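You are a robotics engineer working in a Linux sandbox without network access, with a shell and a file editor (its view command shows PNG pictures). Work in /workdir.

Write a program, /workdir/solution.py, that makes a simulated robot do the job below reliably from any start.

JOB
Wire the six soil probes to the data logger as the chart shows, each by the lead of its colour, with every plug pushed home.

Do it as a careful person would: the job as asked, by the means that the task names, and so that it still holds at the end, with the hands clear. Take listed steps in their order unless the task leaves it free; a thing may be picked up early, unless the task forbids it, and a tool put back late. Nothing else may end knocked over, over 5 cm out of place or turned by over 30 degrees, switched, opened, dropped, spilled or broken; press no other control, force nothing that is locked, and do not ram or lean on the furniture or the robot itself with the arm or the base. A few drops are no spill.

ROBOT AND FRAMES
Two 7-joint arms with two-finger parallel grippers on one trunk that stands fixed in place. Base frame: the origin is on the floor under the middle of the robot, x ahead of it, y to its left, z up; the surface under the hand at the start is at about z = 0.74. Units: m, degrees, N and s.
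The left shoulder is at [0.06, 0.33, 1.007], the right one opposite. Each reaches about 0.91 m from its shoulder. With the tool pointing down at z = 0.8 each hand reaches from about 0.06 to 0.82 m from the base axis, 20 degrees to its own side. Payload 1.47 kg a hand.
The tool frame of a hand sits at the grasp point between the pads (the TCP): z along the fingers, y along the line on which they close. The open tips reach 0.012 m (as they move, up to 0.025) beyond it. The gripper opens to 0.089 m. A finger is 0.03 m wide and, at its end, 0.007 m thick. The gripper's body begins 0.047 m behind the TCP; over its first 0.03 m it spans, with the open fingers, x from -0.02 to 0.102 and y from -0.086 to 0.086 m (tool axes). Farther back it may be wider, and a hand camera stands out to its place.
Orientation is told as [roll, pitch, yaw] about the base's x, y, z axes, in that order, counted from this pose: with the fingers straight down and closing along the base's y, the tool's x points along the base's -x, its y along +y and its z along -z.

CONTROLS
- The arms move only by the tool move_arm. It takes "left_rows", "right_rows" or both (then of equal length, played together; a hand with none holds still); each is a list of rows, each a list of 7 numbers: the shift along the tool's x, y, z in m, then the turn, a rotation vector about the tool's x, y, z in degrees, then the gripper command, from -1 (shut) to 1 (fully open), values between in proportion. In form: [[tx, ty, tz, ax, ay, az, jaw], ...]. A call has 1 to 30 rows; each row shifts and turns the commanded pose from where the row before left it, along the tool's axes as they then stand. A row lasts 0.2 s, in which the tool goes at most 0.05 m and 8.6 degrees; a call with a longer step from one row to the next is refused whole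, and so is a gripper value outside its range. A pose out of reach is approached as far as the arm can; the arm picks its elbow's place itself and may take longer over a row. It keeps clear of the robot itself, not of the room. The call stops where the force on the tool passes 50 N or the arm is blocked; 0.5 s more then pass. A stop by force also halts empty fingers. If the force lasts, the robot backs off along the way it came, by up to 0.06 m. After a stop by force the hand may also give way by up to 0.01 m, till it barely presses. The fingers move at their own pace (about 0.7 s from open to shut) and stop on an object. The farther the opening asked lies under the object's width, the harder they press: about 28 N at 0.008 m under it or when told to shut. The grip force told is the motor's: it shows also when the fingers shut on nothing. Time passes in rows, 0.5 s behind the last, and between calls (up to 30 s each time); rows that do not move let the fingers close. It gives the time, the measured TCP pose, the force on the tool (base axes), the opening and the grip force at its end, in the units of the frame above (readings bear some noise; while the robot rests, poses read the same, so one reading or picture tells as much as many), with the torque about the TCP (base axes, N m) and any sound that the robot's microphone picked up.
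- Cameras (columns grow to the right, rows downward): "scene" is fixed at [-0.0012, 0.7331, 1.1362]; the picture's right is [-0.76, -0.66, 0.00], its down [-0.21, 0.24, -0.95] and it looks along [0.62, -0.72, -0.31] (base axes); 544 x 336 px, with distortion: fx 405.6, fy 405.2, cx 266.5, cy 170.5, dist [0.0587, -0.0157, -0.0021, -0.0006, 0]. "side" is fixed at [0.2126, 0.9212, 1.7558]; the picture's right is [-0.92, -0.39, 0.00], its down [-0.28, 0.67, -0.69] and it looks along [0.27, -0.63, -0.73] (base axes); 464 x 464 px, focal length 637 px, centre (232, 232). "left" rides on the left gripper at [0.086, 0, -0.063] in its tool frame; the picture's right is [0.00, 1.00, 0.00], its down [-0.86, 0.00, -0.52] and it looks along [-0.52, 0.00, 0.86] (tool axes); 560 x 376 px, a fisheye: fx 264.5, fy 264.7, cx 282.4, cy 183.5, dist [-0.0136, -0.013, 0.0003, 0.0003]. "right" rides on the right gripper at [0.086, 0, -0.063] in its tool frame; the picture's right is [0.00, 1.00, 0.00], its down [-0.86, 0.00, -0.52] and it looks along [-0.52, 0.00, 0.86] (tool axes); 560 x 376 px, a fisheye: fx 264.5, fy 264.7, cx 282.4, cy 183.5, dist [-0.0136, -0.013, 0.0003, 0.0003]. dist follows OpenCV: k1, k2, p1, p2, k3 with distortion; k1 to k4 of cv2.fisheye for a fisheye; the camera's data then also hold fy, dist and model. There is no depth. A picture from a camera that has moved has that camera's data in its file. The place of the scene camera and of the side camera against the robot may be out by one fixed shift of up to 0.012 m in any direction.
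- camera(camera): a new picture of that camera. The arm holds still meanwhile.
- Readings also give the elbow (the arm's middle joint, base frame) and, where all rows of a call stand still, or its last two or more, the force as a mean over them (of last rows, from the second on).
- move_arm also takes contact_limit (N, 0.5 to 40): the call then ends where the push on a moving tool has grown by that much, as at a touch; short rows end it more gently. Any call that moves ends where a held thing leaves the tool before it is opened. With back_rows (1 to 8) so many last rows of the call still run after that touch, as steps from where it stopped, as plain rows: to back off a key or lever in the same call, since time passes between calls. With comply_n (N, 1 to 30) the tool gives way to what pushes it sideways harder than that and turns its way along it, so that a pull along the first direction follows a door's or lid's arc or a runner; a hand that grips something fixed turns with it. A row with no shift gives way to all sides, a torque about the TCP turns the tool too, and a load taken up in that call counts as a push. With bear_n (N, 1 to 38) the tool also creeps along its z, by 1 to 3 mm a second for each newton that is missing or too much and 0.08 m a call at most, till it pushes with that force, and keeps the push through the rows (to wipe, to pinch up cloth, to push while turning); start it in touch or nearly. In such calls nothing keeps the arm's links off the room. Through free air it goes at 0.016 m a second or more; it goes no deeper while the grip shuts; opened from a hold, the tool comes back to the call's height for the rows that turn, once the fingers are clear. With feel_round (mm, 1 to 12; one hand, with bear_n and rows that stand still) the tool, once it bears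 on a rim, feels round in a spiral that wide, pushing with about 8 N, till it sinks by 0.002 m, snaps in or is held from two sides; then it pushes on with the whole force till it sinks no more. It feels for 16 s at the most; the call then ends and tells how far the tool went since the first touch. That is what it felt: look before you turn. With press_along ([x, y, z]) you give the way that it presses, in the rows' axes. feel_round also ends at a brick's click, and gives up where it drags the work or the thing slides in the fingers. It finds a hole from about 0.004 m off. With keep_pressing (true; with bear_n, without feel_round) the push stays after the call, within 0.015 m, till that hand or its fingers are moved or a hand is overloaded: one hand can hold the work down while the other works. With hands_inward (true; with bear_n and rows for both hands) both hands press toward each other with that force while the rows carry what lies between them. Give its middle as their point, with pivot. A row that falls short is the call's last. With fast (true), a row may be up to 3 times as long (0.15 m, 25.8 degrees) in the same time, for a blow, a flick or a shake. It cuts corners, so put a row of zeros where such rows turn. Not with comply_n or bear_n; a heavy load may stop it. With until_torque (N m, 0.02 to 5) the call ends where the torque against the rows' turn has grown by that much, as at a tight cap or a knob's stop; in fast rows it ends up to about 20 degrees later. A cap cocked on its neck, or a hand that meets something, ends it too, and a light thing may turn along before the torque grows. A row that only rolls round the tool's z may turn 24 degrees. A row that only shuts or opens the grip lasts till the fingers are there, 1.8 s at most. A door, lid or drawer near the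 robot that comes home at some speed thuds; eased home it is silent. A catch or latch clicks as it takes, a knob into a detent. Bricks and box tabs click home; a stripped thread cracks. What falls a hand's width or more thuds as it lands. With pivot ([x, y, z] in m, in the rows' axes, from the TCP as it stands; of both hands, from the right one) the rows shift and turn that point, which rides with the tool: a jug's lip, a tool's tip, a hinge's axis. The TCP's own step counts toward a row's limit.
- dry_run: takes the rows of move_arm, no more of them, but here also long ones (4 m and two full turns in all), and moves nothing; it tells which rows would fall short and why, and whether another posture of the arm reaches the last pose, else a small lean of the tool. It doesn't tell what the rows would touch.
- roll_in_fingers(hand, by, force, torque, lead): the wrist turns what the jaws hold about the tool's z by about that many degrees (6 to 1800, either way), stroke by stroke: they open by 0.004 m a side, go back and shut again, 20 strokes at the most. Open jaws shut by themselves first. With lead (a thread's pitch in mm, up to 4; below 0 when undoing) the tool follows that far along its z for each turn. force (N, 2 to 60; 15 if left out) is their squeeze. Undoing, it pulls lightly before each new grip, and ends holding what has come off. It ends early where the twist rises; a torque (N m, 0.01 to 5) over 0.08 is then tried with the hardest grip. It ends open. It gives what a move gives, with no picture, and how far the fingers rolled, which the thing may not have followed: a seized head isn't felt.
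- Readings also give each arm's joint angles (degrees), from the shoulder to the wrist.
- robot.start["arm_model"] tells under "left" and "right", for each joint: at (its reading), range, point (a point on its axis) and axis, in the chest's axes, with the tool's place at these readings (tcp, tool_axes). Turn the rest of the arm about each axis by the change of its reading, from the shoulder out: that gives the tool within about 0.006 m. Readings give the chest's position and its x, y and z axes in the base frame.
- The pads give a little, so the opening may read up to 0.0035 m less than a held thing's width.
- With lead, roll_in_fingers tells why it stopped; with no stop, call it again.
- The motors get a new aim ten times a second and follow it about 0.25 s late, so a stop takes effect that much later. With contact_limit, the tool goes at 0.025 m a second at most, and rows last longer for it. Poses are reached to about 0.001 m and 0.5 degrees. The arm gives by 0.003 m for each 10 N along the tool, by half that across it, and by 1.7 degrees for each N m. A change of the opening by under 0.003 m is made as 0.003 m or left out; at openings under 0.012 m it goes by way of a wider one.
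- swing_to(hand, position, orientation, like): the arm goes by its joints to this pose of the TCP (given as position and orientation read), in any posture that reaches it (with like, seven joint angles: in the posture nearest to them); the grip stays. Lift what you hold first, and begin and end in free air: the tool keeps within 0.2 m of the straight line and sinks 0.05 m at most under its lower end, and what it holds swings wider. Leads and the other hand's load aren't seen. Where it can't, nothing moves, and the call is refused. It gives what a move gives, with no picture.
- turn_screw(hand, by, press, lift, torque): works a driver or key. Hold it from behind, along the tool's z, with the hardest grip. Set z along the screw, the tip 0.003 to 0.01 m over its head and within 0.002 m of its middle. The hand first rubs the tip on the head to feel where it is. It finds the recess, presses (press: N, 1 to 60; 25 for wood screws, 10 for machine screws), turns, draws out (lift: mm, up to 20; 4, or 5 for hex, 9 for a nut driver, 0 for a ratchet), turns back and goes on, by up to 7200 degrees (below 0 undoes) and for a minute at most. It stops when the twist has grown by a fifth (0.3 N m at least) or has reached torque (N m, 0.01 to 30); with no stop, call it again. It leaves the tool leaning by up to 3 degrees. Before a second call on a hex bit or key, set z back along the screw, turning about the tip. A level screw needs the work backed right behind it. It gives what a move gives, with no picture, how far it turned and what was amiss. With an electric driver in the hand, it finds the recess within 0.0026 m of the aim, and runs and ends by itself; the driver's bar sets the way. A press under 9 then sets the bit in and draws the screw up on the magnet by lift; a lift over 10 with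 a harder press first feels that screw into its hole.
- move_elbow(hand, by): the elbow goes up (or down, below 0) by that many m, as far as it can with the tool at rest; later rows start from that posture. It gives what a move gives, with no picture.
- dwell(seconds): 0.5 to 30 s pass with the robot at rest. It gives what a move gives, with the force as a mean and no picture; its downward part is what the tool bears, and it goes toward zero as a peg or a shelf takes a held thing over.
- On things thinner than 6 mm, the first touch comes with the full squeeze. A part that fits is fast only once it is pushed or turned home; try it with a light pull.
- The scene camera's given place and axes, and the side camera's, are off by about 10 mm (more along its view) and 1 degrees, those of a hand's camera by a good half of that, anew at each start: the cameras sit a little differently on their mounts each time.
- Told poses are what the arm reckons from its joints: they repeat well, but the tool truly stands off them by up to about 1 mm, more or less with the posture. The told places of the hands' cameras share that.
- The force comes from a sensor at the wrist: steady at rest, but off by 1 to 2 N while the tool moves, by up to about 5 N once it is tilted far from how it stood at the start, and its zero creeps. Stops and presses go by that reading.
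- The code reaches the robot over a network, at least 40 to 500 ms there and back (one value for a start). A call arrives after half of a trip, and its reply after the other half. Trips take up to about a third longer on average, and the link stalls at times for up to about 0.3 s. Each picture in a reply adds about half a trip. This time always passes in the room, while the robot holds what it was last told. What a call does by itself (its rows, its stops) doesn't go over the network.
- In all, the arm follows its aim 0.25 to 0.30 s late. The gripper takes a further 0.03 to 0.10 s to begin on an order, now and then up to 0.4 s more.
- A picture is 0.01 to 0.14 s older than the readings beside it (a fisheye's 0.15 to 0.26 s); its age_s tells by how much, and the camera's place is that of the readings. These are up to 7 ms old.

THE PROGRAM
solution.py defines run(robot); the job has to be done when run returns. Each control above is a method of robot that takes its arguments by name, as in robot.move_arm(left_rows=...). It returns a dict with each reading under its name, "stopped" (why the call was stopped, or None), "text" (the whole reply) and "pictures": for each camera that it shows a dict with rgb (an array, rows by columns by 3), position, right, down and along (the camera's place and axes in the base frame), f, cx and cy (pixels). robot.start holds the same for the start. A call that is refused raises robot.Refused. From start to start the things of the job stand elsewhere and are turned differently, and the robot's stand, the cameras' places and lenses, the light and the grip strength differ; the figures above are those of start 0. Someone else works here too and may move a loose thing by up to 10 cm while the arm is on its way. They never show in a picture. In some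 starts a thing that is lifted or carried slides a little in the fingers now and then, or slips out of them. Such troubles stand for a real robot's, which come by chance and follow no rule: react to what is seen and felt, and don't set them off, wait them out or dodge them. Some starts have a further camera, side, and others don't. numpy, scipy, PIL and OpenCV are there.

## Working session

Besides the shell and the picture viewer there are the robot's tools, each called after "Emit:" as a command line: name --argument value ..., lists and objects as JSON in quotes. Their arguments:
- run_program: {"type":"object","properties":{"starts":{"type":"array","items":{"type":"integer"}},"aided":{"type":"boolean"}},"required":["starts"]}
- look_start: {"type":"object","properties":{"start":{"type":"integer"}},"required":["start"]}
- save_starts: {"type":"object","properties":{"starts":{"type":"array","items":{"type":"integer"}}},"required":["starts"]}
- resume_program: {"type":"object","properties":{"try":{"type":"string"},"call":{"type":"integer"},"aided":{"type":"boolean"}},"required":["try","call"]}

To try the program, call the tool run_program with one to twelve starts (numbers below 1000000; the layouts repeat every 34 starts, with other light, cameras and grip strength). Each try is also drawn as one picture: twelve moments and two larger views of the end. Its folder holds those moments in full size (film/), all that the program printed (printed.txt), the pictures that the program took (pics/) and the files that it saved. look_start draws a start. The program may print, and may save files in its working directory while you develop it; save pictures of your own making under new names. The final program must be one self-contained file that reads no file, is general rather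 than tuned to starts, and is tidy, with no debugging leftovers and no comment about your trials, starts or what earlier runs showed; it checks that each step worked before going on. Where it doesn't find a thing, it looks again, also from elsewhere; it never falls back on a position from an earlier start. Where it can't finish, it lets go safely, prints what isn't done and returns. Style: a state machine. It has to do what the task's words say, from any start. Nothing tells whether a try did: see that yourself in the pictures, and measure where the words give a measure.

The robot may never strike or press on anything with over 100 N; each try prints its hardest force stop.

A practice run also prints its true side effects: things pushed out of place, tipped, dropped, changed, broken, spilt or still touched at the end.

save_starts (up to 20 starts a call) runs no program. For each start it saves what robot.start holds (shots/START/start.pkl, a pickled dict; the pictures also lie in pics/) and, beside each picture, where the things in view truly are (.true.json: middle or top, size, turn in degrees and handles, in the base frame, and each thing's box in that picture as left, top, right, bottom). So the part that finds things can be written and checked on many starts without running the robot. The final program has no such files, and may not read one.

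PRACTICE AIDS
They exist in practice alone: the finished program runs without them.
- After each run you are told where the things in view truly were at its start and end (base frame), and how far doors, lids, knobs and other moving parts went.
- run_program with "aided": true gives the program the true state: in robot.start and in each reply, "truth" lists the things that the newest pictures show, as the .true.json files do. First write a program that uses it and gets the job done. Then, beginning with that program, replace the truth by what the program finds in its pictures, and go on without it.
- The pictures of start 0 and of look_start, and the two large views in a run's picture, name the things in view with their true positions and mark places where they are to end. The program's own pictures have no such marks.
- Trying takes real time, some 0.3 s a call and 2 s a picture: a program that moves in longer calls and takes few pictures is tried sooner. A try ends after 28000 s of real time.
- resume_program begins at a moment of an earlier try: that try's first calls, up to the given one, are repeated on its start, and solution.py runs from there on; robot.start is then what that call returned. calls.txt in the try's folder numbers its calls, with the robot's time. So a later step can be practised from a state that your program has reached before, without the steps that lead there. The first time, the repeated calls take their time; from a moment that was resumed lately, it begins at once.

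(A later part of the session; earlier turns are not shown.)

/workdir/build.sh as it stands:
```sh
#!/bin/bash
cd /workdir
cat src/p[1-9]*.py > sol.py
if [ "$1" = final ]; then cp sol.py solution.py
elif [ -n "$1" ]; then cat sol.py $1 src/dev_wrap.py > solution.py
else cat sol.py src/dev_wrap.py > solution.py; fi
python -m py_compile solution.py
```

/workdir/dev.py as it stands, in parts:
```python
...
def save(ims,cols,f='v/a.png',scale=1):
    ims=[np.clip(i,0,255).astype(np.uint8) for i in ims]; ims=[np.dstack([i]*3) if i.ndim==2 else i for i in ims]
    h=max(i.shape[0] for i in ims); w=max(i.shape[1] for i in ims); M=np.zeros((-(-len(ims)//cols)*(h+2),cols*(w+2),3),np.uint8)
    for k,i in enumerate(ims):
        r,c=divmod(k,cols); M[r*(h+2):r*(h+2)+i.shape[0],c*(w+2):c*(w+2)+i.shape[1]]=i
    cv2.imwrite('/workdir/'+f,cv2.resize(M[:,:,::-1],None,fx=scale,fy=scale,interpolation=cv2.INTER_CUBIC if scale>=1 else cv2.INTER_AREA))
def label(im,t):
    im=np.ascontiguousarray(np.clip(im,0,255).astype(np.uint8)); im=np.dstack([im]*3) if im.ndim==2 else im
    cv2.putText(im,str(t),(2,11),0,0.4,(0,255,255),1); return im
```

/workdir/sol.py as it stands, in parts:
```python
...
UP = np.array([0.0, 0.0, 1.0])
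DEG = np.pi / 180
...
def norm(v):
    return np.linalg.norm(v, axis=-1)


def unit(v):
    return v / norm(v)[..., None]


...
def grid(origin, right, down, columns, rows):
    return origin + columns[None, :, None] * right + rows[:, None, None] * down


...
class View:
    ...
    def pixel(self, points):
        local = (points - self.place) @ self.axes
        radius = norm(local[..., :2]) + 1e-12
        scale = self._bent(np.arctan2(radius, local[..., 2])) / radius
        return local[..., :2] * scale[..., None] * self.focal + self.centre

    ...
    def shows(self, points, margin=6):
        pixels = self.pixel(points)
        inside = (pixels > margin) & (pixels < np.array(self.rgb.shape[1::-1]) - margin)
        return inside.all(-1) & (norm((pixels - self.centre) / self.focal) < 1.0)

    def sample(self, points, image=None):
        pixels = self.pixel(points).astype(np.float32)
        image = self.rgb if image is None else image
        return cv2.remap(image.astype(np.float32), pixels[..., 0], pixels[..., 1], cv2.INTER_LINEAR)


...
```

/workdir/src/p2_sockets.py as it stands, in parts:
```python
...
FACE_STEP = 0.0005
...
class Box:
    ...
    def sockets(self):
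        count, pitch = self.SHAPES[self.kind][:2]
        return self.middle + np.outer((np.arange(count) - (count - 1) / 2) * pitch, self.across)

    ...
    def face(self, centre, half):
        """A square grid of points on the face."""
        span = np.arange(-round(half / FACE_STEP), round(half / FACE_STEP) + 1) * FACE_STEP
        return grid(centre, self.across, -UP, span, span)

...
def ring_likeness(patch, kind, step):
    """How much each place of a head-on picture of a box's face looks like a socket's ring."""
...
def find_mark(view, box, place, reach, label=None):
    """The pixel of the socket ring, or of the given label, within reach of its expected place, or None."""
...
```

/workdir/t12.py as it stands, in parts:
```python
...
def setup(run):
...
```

```bash
cd /workdir && cat src/p6_plan.py x_survey.py dev.py
```

```text
# ---------------------------------------------------------------- what is where, and what to do next

GRIP_GAP = 0.022
GRIP_AHEAD = 0.007  # of the barrel's middle before the pads' middle, so that its front stands out
FINGER_DEPTH = 0.0245
FINGER_TIPS = np.array([[x, y, FINGER_DEPTH] for x in (-0.016, 0.016) for y in (-0.018, 0.018)])
GRIPPER_SECTIONS = np.array([  # tool z, least and greatest x, half width
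    [0.0245, -0.016, 0.016, 0.018], [0.011, -0.016, 0.016, 0.025], [-0.018, -0.016, 0.016, 0.027],
    [-0.032, -0.014, 0.014, 0.044], [-0.043, -0.007, 0.007, 0.062], [-0.05, -0.007, 0.007, 0.062],
    [-0.045, -0.024, 0.024, 0.048], [-0.065, -0.026, 0.026, 0.053], [-0.085, -0.028, 0.028, 0.05],
    [-0.105, -0.03, 0.03, 0.049], [-0.085, -0.055, -0.03, 0.018], [-0.05, 0.075, 0.108, 0.016]])
GRIPPER_HULL = np.array([[x, y, z] for z, low, high, half in GRIPPER_SECTIONS
                         for x in np.linspace(low, high, 3) for y in np.linspace(-half, half, 5)])
FIRM_GRIPS = [(5, 0), (5, 7), (5, -7), (9, 0), (5, 12), (5, -12), (12, 0)]  # lean and roll in degrees
SLIGHT_GRIPS = [(0, roll) for roll in (0, 7, -7, 12, -12, 16, -16, 20, -20, 25, -25)]
SOCKET_ROLLS = (0, 7, -7, 14, -14)


def hand_frame(axes):
    """The tool's axes named like the base's: x toward the held plug's pin, z up."""
    return axes @ FINGERS_DOWN


@dataclass
class Route:
    """A way to take a plug into a socket or, with a spot, to a better place on the table."""
    arm: Arm
    posture: Posture
    plug: Plug
    tilt: tuple
    socket: Socket
    cost: float
    roll: float = 0.0
    spot: Plug = None


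class Bench:
    """The boxes, the sockets and the loose plugs as last seen, and the routes that they allow."""

    def __init__(self, arms, boxes, sockets):
        self.arms, self.boxes, self.sockets = arms, boxes, sockets
        self.table_z = np.mean([box.middle[2] for box in boxes]) - SOCKET_HEIGHT
        self.loose = {colour: [] for colour in HUES}
        self.setbacks = dict.fromkeys(HUES, 0)
        self.points = table_grid(boxes)
        self.room = np.zeros(self.points.shape[:2])
        self.front = boxes[LOGGER].middle[0]

    def place_of(self, socket):
        return self.boxes[socket.box].sockets[socket.number]

    def seated(self, socket):
        """The plug as it stands when it is home in the socket."""
        box = self.boxes[socket.box]
        return Plug(socket.colour, self.place_of(socket) - BARREL_HALF * box.inward, box.yaw)

    def empty(self, colour):
        return [socket for socket in self.sockets if socket.colour == colour and not socket.done]

    def filled(self, box):
        return [socket.number for socket in self.sockets if socket.box == box and socket.done]

    def box_distance(self, points):
        return np.min([box.distance(points) for box in self.boxes], 0)

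    def parking(self, arm):
        y = self.boxes[LOGGER].middle[1] + 0.4 * arm.side
        return np.array([0.33, np.clip(y, -0.38, 0.56), 0.97])

    def update(self, view):
        """Notes the plugs and the free room that the view shows. Returns the plugs."""
        points, visible = self.points, open_table(view, self.points, self.boxes)
        rays = unit(points - view.place)
        for socket in self.sockets:
            if socket.done:
                visible &= sum(self.seated(socket).outline(view.place, rays, 0.001)) < 0.1
        maps = {name: image * visible for name, image in colour_maps(view, points, MAP_STEP).items()}
        found = [plug for colour in HUES if self.empty(colour) for plug in find_plugs(maps, points, MAP_STEP, colour)]
        for colour, plugs in self.loose.items():
            plugs = [replace(plug, score=0.98 * plug.score) for plug in plugs]
            self.loose[colour] = distinct(plugs + [plug for plug in found if plug.colour == colour])[:2]
        bare = visible & (sum(maps.values()) < 0.6) & (np.log(view.sample(points).max(2) + 6) > view.grey.max() - 1)
        bare = cv2.morphologyEx(bare.astype(np.uint8), cv2.MORPH_CLOSE, np.ones((2, 2), np.uint8))
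        self.room = cv2.distanceTransform(bare, cv2.DIST_L2, 3) * MAP_STEP
        return found

    def forget(self, plug):
        self.loose[plug.colour] = [other for other in self.loose[plug.colour]
                                   if norm(other.middle - plug.middle) > 0.0125]

    def grip_pose(self, plug, tilt):
        """The pose round a lying plug with the fingers at this lean and roll just touching the table."""
        axes = attitude(plug.yaw, *np.radians(tilt))
        line = plug.middle + GRIP_AHEAD * axes[:, 0]
        return line + axes[:, 2] * (self.table_z - (FINGER_TIPS @ axes[2]).min() - line[2]) / axes[2, 2], axes

    def socket_pose(self, socket, held, roll, depth):
        """The pose that puts the tip of a held plug this deep into the socket."""
        box = self.boxes[socket.box]
        axes = attitude(box.yaw, -held.rise, roll)
        return self.place_of(socket) + depth * box.inward - hand_frame(axes) @ held.tip, axes

    def clearance(self, place, axes):
        """How far the gripper stays from the boxes and from the plugs in them."""
        hull = place + GRIPPER_HULL @ axes.T
        nearest = self.box_distance(hull).min()
        for plug in [self.seated(socket) for socket in self.sockets if socket.done]:
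            spine = plug.middle + np.outer(np.linspace(-0.024, 0.008, 5), plug.axis)
            nearest = min(nearest, norm(hull[:, None] - spine).min() - 0.009)
        return nearest

    def last_joint(self, arm, posture, place, axes):
        """The last joint's angle at a pose, or None where the arm can't well get there."""
        angle, stretch, _ = arm.model.solve(place, axes, posture.swivel)
        other = self.parking(self.arms["left" if arm.hand == "right" else "right"])
        apart = min(norm((point - other)[:2]) for point in (place, place + 0.08 * axes[:, 0]))
        if 0.24 < stretch < 0.627 and -158 * DEG < angle < 165 * DEG and apart > 0.19:
            return angle
        return None

    def link(self, arm, posture, start, goal):
        """The whole turns that the arm needs between two poses, or None where it can't join them."""
        joints = [self.last_joint(arm, posture, *pose) for pose in (start, goal)]
        return None if None in joints else arm.model.whole_turns(start, joints[0], goal, joints[1])

    def takes(self, plug, tilts):
        """The ways to take hold of a plug: their cost, the arm, its posture, the tilt and the pose."""
        poses = [(tilt, self.grip_pose(plug, tilt)) for tilt in tilts]
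        return [(0.002 * (tilt[0] + abs(tilt[1])), arm, posture, tilt, pose)
                for tilt, pose in poses if self.clearance(*pose) > 0.004
                for arm in self.arms.values() for posture in (ELBOW_UP[arm.hand], ELBOW_IN)
                if self.last_joint(arm, posture, *pose) is not None]

    def direct_routes(self, plug, socket):
        """The routes that take the plug straight to the socket, the cheapest first."""
        routes = []
        for cost, arm, posture, tilt, pose in self.takes(plug, FIRM_GRIPS):
            held = plug.seen_from(pose[0], hand_frame(pose[1]))
            for roll in np.radians(SOCKET_ROLLS):
                home = self.socket_pose(socket, held, roll, PIN_LENGTH + 0.008)
                if self.link(arm, posture, pose, home) == 0:
                    strain = max(0, abs(self.last_joint(arm, posture, *home)) / DEG - 145)
                    routes.append(Route(arm, posture, plug, tilt, socket, cost + 0.15 * abs(roll) + strain / 1000, roll))
                    break
        return sorted(routes, key=lambda route: route.cost)

    def relay_route(self, plug, socket, takes):
        """A route by one of the takes to a free spot from which the plug can go straight to the socket."""
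        points, room = self.points[::16, ::16].reshape(-1, 3), self.room[::16, ::16].ravel()
        usable = (self.box_distance(points) > 0.085) & (points[:, 0] > self.front) & (room > 0.008)
        for other in self.sockets:
            if other.colour == plug.colour and other.done:
                usable &= norm(points - self.place_of(other)) < 0.42
        spots = [(norm(point - plug.middle) + 0.04 * abs(turn) + 8 * max(0, 0.028 - free),
                  replace(plug, middle=point, yaw=wrap(plug.yaw + turn), rise=0.0))
                 for point, free in zip(points[usable], room[usable]) for turn in np.arange(-150, 151, 30) * DEG]
        for effort, spot in sorted(spots, key=lambda entry: entry[0])[:500]:
            for cost, arm, posture, tilt, pose in takes[:4]:
                if self.link(arm, posture, pose, self.grip_pose(spot, tilt)) == 0:
                    if self.direct_routes(spot, socket):
                        return Route(arm, posture, plug, tilt, socket, cost + effort, spot=spot)
                    break
        return None

    def hindrance(self, plug, socket):
        """How much a lead in this socket would be in the way of picking up the other plugs."""
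        box = self.boxes[socket.box]
        offsets = [other.middle - self.place_of(socket) for plugs in self.loose.values()
                   for other in plugs if other is not plug and self.empty(other.colour)]
        return sum(ramp(abs(offset @ box.across), 0.05, 0.025) * ramp(-offset @ box.inward, 0.16, 0.06)
                   for offset in offsets)

    def next_move(self):
        """The plug and the socket to go for next: first what lies near the boxes and free of other leads."""
        moves = []
        for colour, plugs in self.loose.items():
            sockets = self.empty(colour)
            plugs = plugs[:len(sockets)]
            effort = [[min([route.cost for route in self.direct_routes(plug, socket)], default=0.15)
                       for socket in sockets] for plug in plugs]
            for i, j in np.ndindex(len(plugs), len(sockets)):
                plug, socket = plugs[i], sockets[j]
                regret = effort[i][j] + effort[1 - i][1 - j] - effort[i][1 - j] - effort[1 - i][j] if len(plugs) > 1 else 0
                moves.append((min(self.box_distance(plug.middle), 0.16) + max(regret, 0) + 0.03 * len(sockets)
                              + 0.15 * self.hindrance(plug, socket) + 0.5 * plug.crowding + 0.03 * self.setbacks[colour]
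                              + 0.05 * norm(self.place_of(socket) - plug.middle), plug, socket))
        return min(moves, key=lambda move: move[0])[1:] if moves else None


def run(robot):
    rd = dict(robot.start); A = {h: Arm(robot, h, rd) for h in HANDS}
    views = []; L = None
    A['left'].travel(np.array([0.33, 0.42, 1.02]), attitude(40*DEG))
    for h in HANDS:
        a = A[h]; s = a.side
        try: a.take_posture(np.array([0.48, s*0.08, 0.98]), attitude(s*15*DEG), -25*DEG if h == 'right' else 0.0)
        except Trouble as e: print(e)
        if L is None:
            a.travel(np.array([0.45, 0.04, 1.0]), attitude(0, 45*DEG), rest=3); views.append(a.look())
            L = find_boxes(views[0], 'logger')[0].middle
        for back, side, z, lean, yaw in ((0.18, 0.0, 0.95, 45, 0), (0.17, 0.02, 0.92, 20, 25), (0.14, 0.12, 0.92, 0, 10), (0.17, 0.13, 0.94, -20, 20), (0.17, 0.03, 0.92, 0, 50), (0.20, 0.03, 0.94, -10, 85)):
            p = np.array([L[0]-back, L[1]+s*side, z])
            R = attitude(s*max(yaw*DEG, s*a.model.azimuth(p)+(45 if h == 'right' else 30)*DEG), lean*DEG)
            out = at_height(p - WRIST_LENGTH*R[:, 2] - a.model.shoulder, 0)
            p -= unit(out)*max(0, norm(out)-0.64)
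            try: a.travel(p, R, rest=3)
            except Trouble as e: print(e)
            views.append(a.look()); print('  swivel', a.swivel/DEG, rd[h+'_elbow'])
        if h == 'right':
            try: a.take_posture(np.array([0.48, s*0.08, 0.98]), attitude(60*DEG), -50*DEG)
            except Trouble as e: print(e)
            a.travel(np.array([0.33, max(L[1]-0.40, -0.38), 0.97]), attitude(25*DEG)); print('  swivel', a.swivel/DEG, rd[h+'_elbow'])
import pickle, numpy as np, cv2, json, glob, time
from sol import *
np.set_printoptions(precision=4,suppress=True,linewidth=200)
def find(run): return run if run.startswith('runs/') else sorted(glob.glob(f'/workdir/runs/{run}'))[-1]
def log(run):
    L=pickle.load(open(find(run)+'/log.pkl','rb'))
    for n,k,r in L:
        if isinstance(r,dict):
            for p in r['pictures'].values(): p['rgb']=cv2.imdecode(p['rgb'],1)
    return L
def views(run):
    out=[]; last=None
    for i,(n,k,r) in enumerate(log(run)):
        if n=='camera' and k['camera'] in HANDS:
            h=k['camera']; v=View(r['pictures'][h],h,np.zeros(6)); v.n=i; v.last=last; out.append(v)
        elif isinstance(r,dict) and 'left_position' in r: last=r
    return out
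def save(ims,cols,f='v/a.png',scale=1):
    ims=[np.clip(i,0,255).astype(np.uint8) for i in ims]; ims=[np.dstack([i]*3) if i.ndim==2 else i for i in ims]
    h=max(i.shape[0] for i in ims); w=max(i.shape[1] for i in ims); M=np.zeros((-(-len(ims)//cols)*(h+2),cols*(w+2),3),np.uint8)
    for k,i in enumerate(ims):
        r,c=divmod(k,cols); M[r*(h+2):r*(h+2)+i.shape[0],c*(w+2):c*(w+2)+i.shape[1]]=i
    cv2.imwrite('/workdir/'+f,cv2.resize(M[:,:,::-1],None,fx=scale,fy=scale,interpolation=cv2.INTER_CUBIC if scale>=1 else cv2.INTER_AREA))
def label(im,t):
    im=np.ascontiguousarray(np.clip(im,0,255).astype(np.uint8)); im=np.dstack([im]*3) if im.ndim==2 else im
    cv2.putText(im,str(t),(2,11),0,0.4,(0,255,255),1); return im
```

View /workdir/start0/pics/000_side.png

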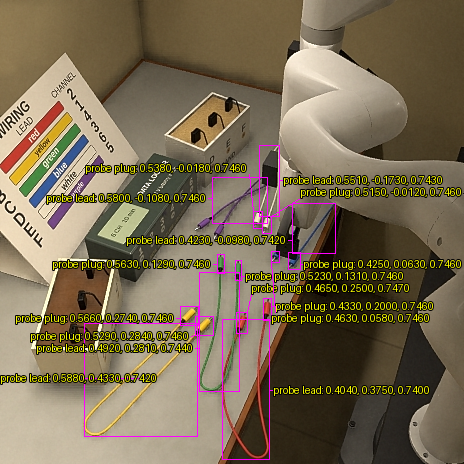

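```bash
cd /workdir && cat t18.py t12.py; ls runs; cat runs/014_start36/out.txt | cut -c1-220 | head -60
```

```text
from t12 import *
def bench(run):
    V,boxes,P=setup(run); L=log(run); arms={h:Arm(type('R',(),{'start':L[0][2]}),h,dict(L[0][2])) for h in HANDS}
    for b in boxes: b.labels=learn_labels(V,b)
    B=Bench(arms,boxes,read_chart([V[0],V[1],V[7]],boxes))
    for k in (3,4,5,6,9,10,11,12): B.update(V[k])
    B.front=min(p.middle[0] for l in B.loose.values() for p in l)
    return B,V
if __name__=='__main__':
 for run in ('014_start36','014_start25','014_start29','013_start32','013_start33'):
    t=time.time(); B,V=bench(run); print(run,round(time.time()-t,1))
    if run=='014_start25':
        for k in (1,2,3):
            for i,b in enumerate(B.boxes):
                f=track_box(V[k],b.moved([.006,-.004,0,.03]),[0,1,2]); print(k,i,f and (np.r_[(f.middle-b.middle)*1000,(f.yaw-b.yaw)/DEG]).round(1),end=' ')
        t=time.time(); b=B.boxes[1]; f=search_box(V[1],b.moved([.06,-.07,0,.2])); print(f.middle-b.middle,f.yaw-b.yaw,time.time()-t)
    t=time.time()
    while (m:=B.next_move()):
        p,s=m; R=B.direct_routes(p,s); r=R[0] if R else B.relay_route(p,s,B.takes(p,SLIGHT_GRIPS))
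        print(f'  {p.colour[0]}{p.middle[0]:.2f},{p.middle[1]:.2f},{p.yaw/DEG:.0f} d{B.box_distance(p.middle)*1000:.0f} c{p.crowding:.2f} >{s.box}{s.number}', r and f"{r.arm.hand[0]}{r.posture.swivel/DEG:.0f} {r.tilt} {r.roll/DEG:.0f} {'' if r.spot is None else (r.spot.middle[:2].round(2),round(r.spot.yaw/DEG))}",end=';')
        B.forget(p); s.done=True
    print(round(time.time()-t,1))
from dev import *
import sys
def truth(st):
    T={}
    for f in glob.glob(f'shots/{st}/pics/*.true.json'):
        d=json.load(open(f))['things']
        for t in d:
            if 'plug' in str(t.get('name',t.get('what'))): T[tuple(t['centre'])]=1
    return np.array(list(T))
def visible(v,P,boxes):
    ok=v.shows(P)
    for b in boxes:
        for t in np.arange(0,0.15,0.02): ok&=b.distance(P+(v.place-P)*t/(v.place[2]-P[...,2:]))>0.004
    return ok
def setup(run):
    V=views(run); boxes,mounts=pickle.load(open(find(run)+'/cal.pkl','rb')); L=boxes[1].middle
    P=grid(at_height(L,L[2]-.045+.0065),heading(0),heading(np.pi/2),np.arange(-.31,.06,.0015),np.arange(-.42,.42,.0015))
    for v in V: v.remount(mounts[v.hand]); v.vis=visible(v,P,boxes)&(unit(v.place-P)[...,2]>0.55)
    for h in HANDS:
        g=np.median(np.vstack([np.log(v.sample(P)[v.vis]+6) for v in V if v.hand==h]),0)
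        for v in V:
            if v.hand==h: v.grey=g
    return V,boxes,P
def detect(v,P):
    m={k:x*v.vis for k,x in colour_maps(v,P,.0015).items()}
    return [p for c in HUES for p in find_plugs(m,P,.0015,c)]
if __name__=='__main__':
  rec=[]; t=time.time(); n=0
  for run in ('014_start36','014_start25','014_start29','013_start32','013_start33'):
    V,boxes,P=setup(run); T=truth(run.split('start')[1])
    for k in range(2,len(V)):
        v=V[k]; n+=1
        for p in detect(v,P):
            d=T-(p.middle+p.axis*.002); e=d[norm(d).argmin()]; ang=np.degrees(np.arcsin(unit(p.middle-v.place)@p.axis))
            good=norm(e)<.008 and (np.sin(p.yaw)<0)==(p.colour in('red','yellow','green'))
            if good and ang>0 and p.score>.8: f=fit_plug([v],p,np.array([.01,.01,.0005,.3,.02])); d=T-(f.middle+f.axis*.002); e=d[norm(d).argmin()]; rec.append((p.colour,good,p.score,ang,e@f.axis*1000,f.score))
            elif p.colour!='purple': rec.append((p.colour,good,p.score,ang,np.nan,np.nan))
            if not good and p.colour!='purple' and p.score>.6: print(run,k,p.colour,p.middle,round(p.yaw/DEG),p.score)
  print((time.time()-t)/n)
  for c in HUES:
    R=[r for r in rec if r[0]==c]
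    if R: print(c,'true',np.percentile([r[2] for r in R if r[1]],[0,10,50]).round(2),sum(r[1] for r in R),'false',np.sort([r[2] for r in R if not r[1]])[-4:].round(2),'err',np.nanpercentile([r[4] for r in R],[0,50,100]).round(1),'fit',np.nanpercentile([r[5] for r in R],[0,50]).round(2))
003_start0
004_start0
005_start0
005_start15
005_start29
006_start0
006_start15
006_start29
007_start0
008_start0
009_start0
010_start0
011_start0
012_start14
012_start16
012_start2
012_start20
012_start32
012_start33
012_start36
012_start9
013_start29
013_start32
013_start33
014_start25
014_start29
014_start36
015_start0
  #1 move_ l 6 [0.3305, 0.4191, 1.0198] [-0.1, 0.0, 40.0] q [55, -66, -44, 138, -40, 98, -113] F [-0.1, 0.1, -0.3] gap 0.0888 t 2.8 
  #2 swing r 0 [0.4801, -0.0797, 0.9797] [0.1, 0.1, -15.1] q [106, 18, -83, 110, 20, 69, -149] F [-0.1, -0.1, 0.0] gap 0.0888 t 5.2 
  #3 move_ r 11 [0.4494, 0.0398, 0.9997] [-0.4, -45.1, 0.2] q [143, 43, -98, 130, 16, 26, -138] F [0.7, -2.7, -1.3] gap 0.0888 t 8.3 
  #4 camera right
  #5 move_ r 5 [0.4375, 0.065, 0.9506] [0.3, -45.0, -0.3] q [138, 45, -88, 130, 17, 22, -132] F [0.3, -2.7, -1.4] gap 0.0888 t 10.7 
  #6 camera right
  swivel -46.08441052061757 [-0.0599, -0.152, 1.213]
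  #7 move_ r 9 [0.4475, 0.0463, 0.9202] [0.1, -19.9, -24.7] q [117, 39, -78, 112, 24, 53, -124] F [0.4, -0.7, 0.1] gap 0.0888 t 13.9 
  #8 camera right
  swivel -39.82239827369416 [0.018, -0.135, 1.227]
  #9 move_ r 7 [0.4773, -0.0541, 0.92] [-0.4, 0.0, -11.6] q [99, 24, -72, 113, 26, 62, -154] F [-0.1, -0.1, 0.3] gap 0.0888 t 16.5 
  #10 camera right
  swivel -24.549784358567457 [0.0891, -0.1901, 1.268]
  #11 move_ r 7 [0.4477, -0.0646, 0.9403] [0.4, 19.9, -19.7] q [83, 24, -65, 105, 34, 84, -152] F [-0.4, 1.2, 0.1] gap 0.0888 t 19.2 
  #12 camera right
  swivel -23.332199438873513 [0.1231, -0.198, 1.266]
  #13 move_ r 10 [0.4477, 0.036, 0.9189] [-0.3, 0.1, -50.0] q [103, 36, -72, 104, 37, 68, -112] F [0.0, 0.0, 0.3] gap 0.0888 t 22.5 
  #14 camera right
  swivel -36.00186452892765 [0.0678, -0.14, 1.2361]
  #15 move_ r 9 [0.4178, 0.0356, 0.9404] [0.1, 9.8, -85.0] q [117, 32, -86, 114, 45, 66, -82] F [-0.2, -0.5, -0.3] gap 0.0888 t 25.6 
  #16 camera right
  swivel -34.69199718213356 [0.0341, -0.1658, 1.254]
  #17 swing r 0 [0.48, -0.0801, 0.98] [0.0, -0.1, 60.0] q [106, 43, -96, 108, 43, 81, 119] F [-0.2, -0.4, 0.2] gap 0.0888 t 31.0 
  #18 move_ r 8 [0.3299, -0.3341, 0.9707] [0.0, 0.2, 25.0] q [122, 60, -138, 148, 36, 84, 118] F [0.1, 0.1, -0.1] gap 0.0888 t 33.6 
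  swivel -54.439519020224886 [-0.0331, -0.1141, 1.189]
  #19 swing l 0 [0.4798, 0.0803, 0.9804] [-0.1, 0.1, 15.0] q [34, 3, -4, 111, 0, 66, -134] F [0.1, 0.1, -0.1] gap 0.0888 t 36.9 
  #20 move_ l 11 [0.4375, 0.0651, 0.95] [0.1, -44.8, -0.1] q [25, -15, 16, 147, -65, 26, -84] F [0.0, 0.3, 0.1] gap 0.0888 t 40.8 
  #21 camera left
  swivel -4.621571884008489 [0.028, 0.3291, 1.3029]
  #22 move_ l 9 [0.4476, 0.0858, 0.9199] [-0.2, -20.5, 25.1] q [28, -5, 11, 134, -25, 44, -99] F [0.1, 0.2, 0.0] gap 0.0888 t 43.9 
  #23 camera left
  swivel -0.9466087093501782 [0.0799, 0.3079, 1.3031]
  #24 move_ l 8 [0.4771, 0.1859, 0.9194] [-0.1, 0.1, 10.9] q [22, -2, -3, 128, 0, 55, -150] F [0.1, 0.5, -0.2] gap 0.0888 t 46.8 
  #25 camera left
  swivel 0.10057486629439998 [0.0992, 0.3171, 1.302]
  #26 move_ l 7 [0.448, 0.1956, 0.9407] [0.1, 20.0, 19.8] q [18, 4, -6, 116, 11, 78, -151] F [0.7, 0.2, 0.0] gap 0.0888 t 49.5 
  #27 camera left
  swivel -0.3872070144824943 [0.1278, 0.3119, 1.2961]
  #28 move_ l 9 [0.4477, 0.0958, 0.9194] [-0.1, 0.1, 50.2] q [27, 0, 4, 125, 0, 55, -99] F [0.0, 0.1, -0.2] gap 0.0888 t 52.5 
  #29 camera left
  swivel -0.01543403022975736 [0.1051, 0.3029, 1.2999]
  #30 move_ l 9 [0.4172, 0.096, 0.9401] [0.3, 9.7, 85.2] q [26, -9, 4, 132, 12, 53, -73] F [0.1, 0.6, 0.0] gap 0.0888 t 55.5 
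  #31 camera left
  swivel -0.6523565616518862 [0.064, 0.3241, 1.305]
```

```bash
cd /workdir && cat t11.py; ./build.sh; cat > t19.py <<'E'
from t12 import *
V,boxes,P=setup('014_start29'); ims=[]
for bi,b in enumerate(boxes):
    for n,s in enumerate(b.sockets):
        print(bi,n,''.join('x' if find_mark(v,b,s,.002) is not None else ('+' if find_mark(v,b,s,.004) is not None else ('.' if v.shows(s) else ' ')) for v in V))
save([label(V[k].rgb,k) for k in (0,1,2,7)],2)
E
python t19.py
```

```text
from dev import *
import sys
def survey(run):
    V=views(run); lg=find_boxes(V[0],'logger')[0]; P=find_boxes(V[0],'planter')+find_boxes(V[1],'planter')
    boxes=[[b for b in P if b.middle[1]>lg.middle[1]][0],lg,[b for b in P if b.middle[1]<lg.middle[1]][0]]
    boxes,mounts,miss=calibrate(V,boxes); return V,boxes,mounts,miss
if __name__=='__main__':
  ims=[]
  for run in ('014_start36','014_start25','014_start29','013_start32','013_start33'):
    t=time.time(); V,boxes,mounts,miss=survey(run); m=np.concatenate(miss)
    print(run,round(time.time()-t,1),len(m),np.percentile(m,[50,90,100]).round(2),[len(k) for k in miss]); print('  ',[np.r_[b.middle,b.yaw/DEG].round(4).tolist() for b in boxes]); print('  ',mounts['right']*1000,mounts['left']*1000)
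    pickle.dump((boxes,mounts),open(find(run)+'/cal.pkl','wb'))
    L=boxes[1].middle
    if len(ims)<6:
      for v in (V[4],V[10]): ims.append(v.sample(grid(at_height(L,.7465),heading(-np.pi/2),-heading(0),np.arange(-.4,.4,.001),np.arange(-.03,.33,.001))))
  save(ims,2)
0 0 ..     ... ..
0 1 .xx.   x.x.x.
0 2 xxxxx  xxxxx.
1 0 xxxxxxxxxxxxx
1 1 xxxxxxxxxxxxx
1 2 xxxxxxxxx...x
1 3 xxx..xxxxxxxx
1 4 xxxx..xxxxxxx
1 5 xxxxxxxxxxxxx
2 0 xxxxxx.xxxxx 
2 1 xxxxxx.xx .  
2 2 xx..xx.x     
```

View /workdir/v/a.png

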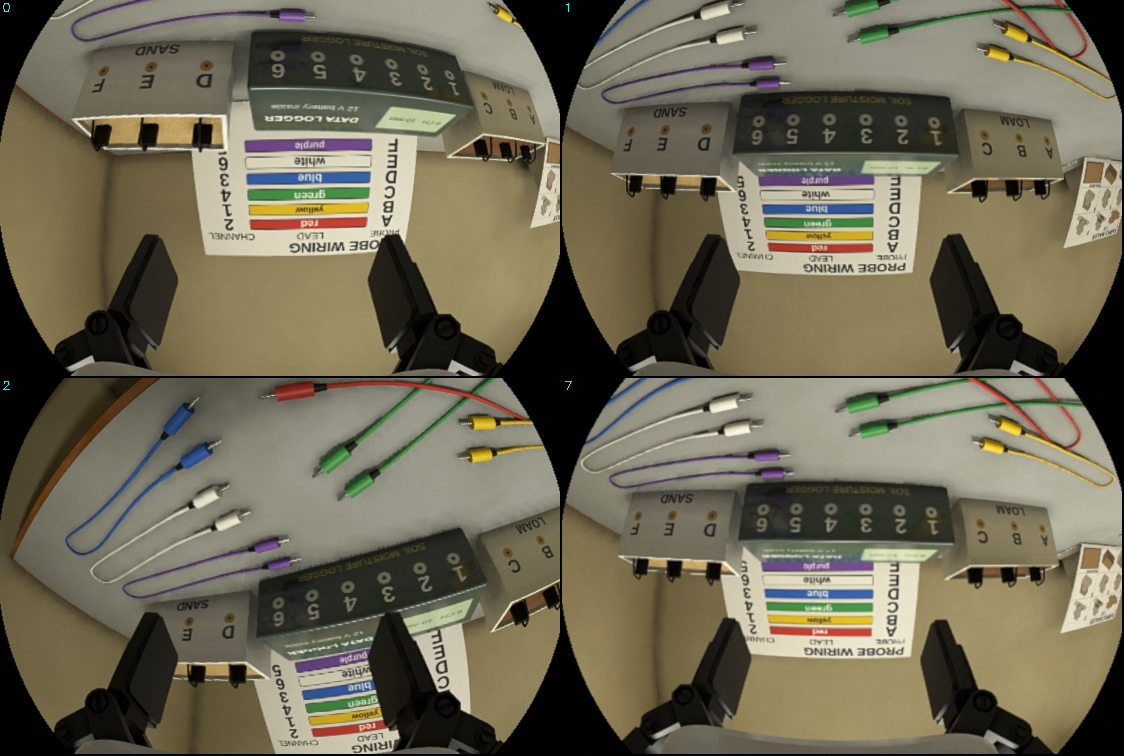

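```bash
cd /workdir && cat > t19.py <<'E'
from t12 import *
V,boxes,P=setup('014_start29'); ims=[]; b=boxes[0]; print([(x.middle,x.yaw/DEG) for x in boxes])
for k in (0,1,7,8,9,11,12):
    v=V[k]; p=grid(b.middle,b.across,-UP,np.arange(-.11,.11,.0005),np.arange(-.04,.03,.0005)); im=v.sample(p)
    s=b.sockets[0]; m=ring_likeness(v.sample(b.face(s,.016)),'planter',FACE_STEP)
    ims.append(label(im,f'{k} {m.max():.2f} {unit(s-v.place)@b.inward:.2f} {norm(s-v.place):.2f} {norm((v.pixel(s)-v.centre)/v.focal):.2f}'))
save(ims,2)
E
python t19.py
```

```text
[(array([0.6119, 0.4315, 0.7839]), np.float64(0.13929902477835449)), (array([0.5781, 0.1539, 0.7846]), np.float64(-1.3915897054286392)), (array([ 0.5741, -0.1115,  0.7851]), np.float64(-9.918142665756136))]
```

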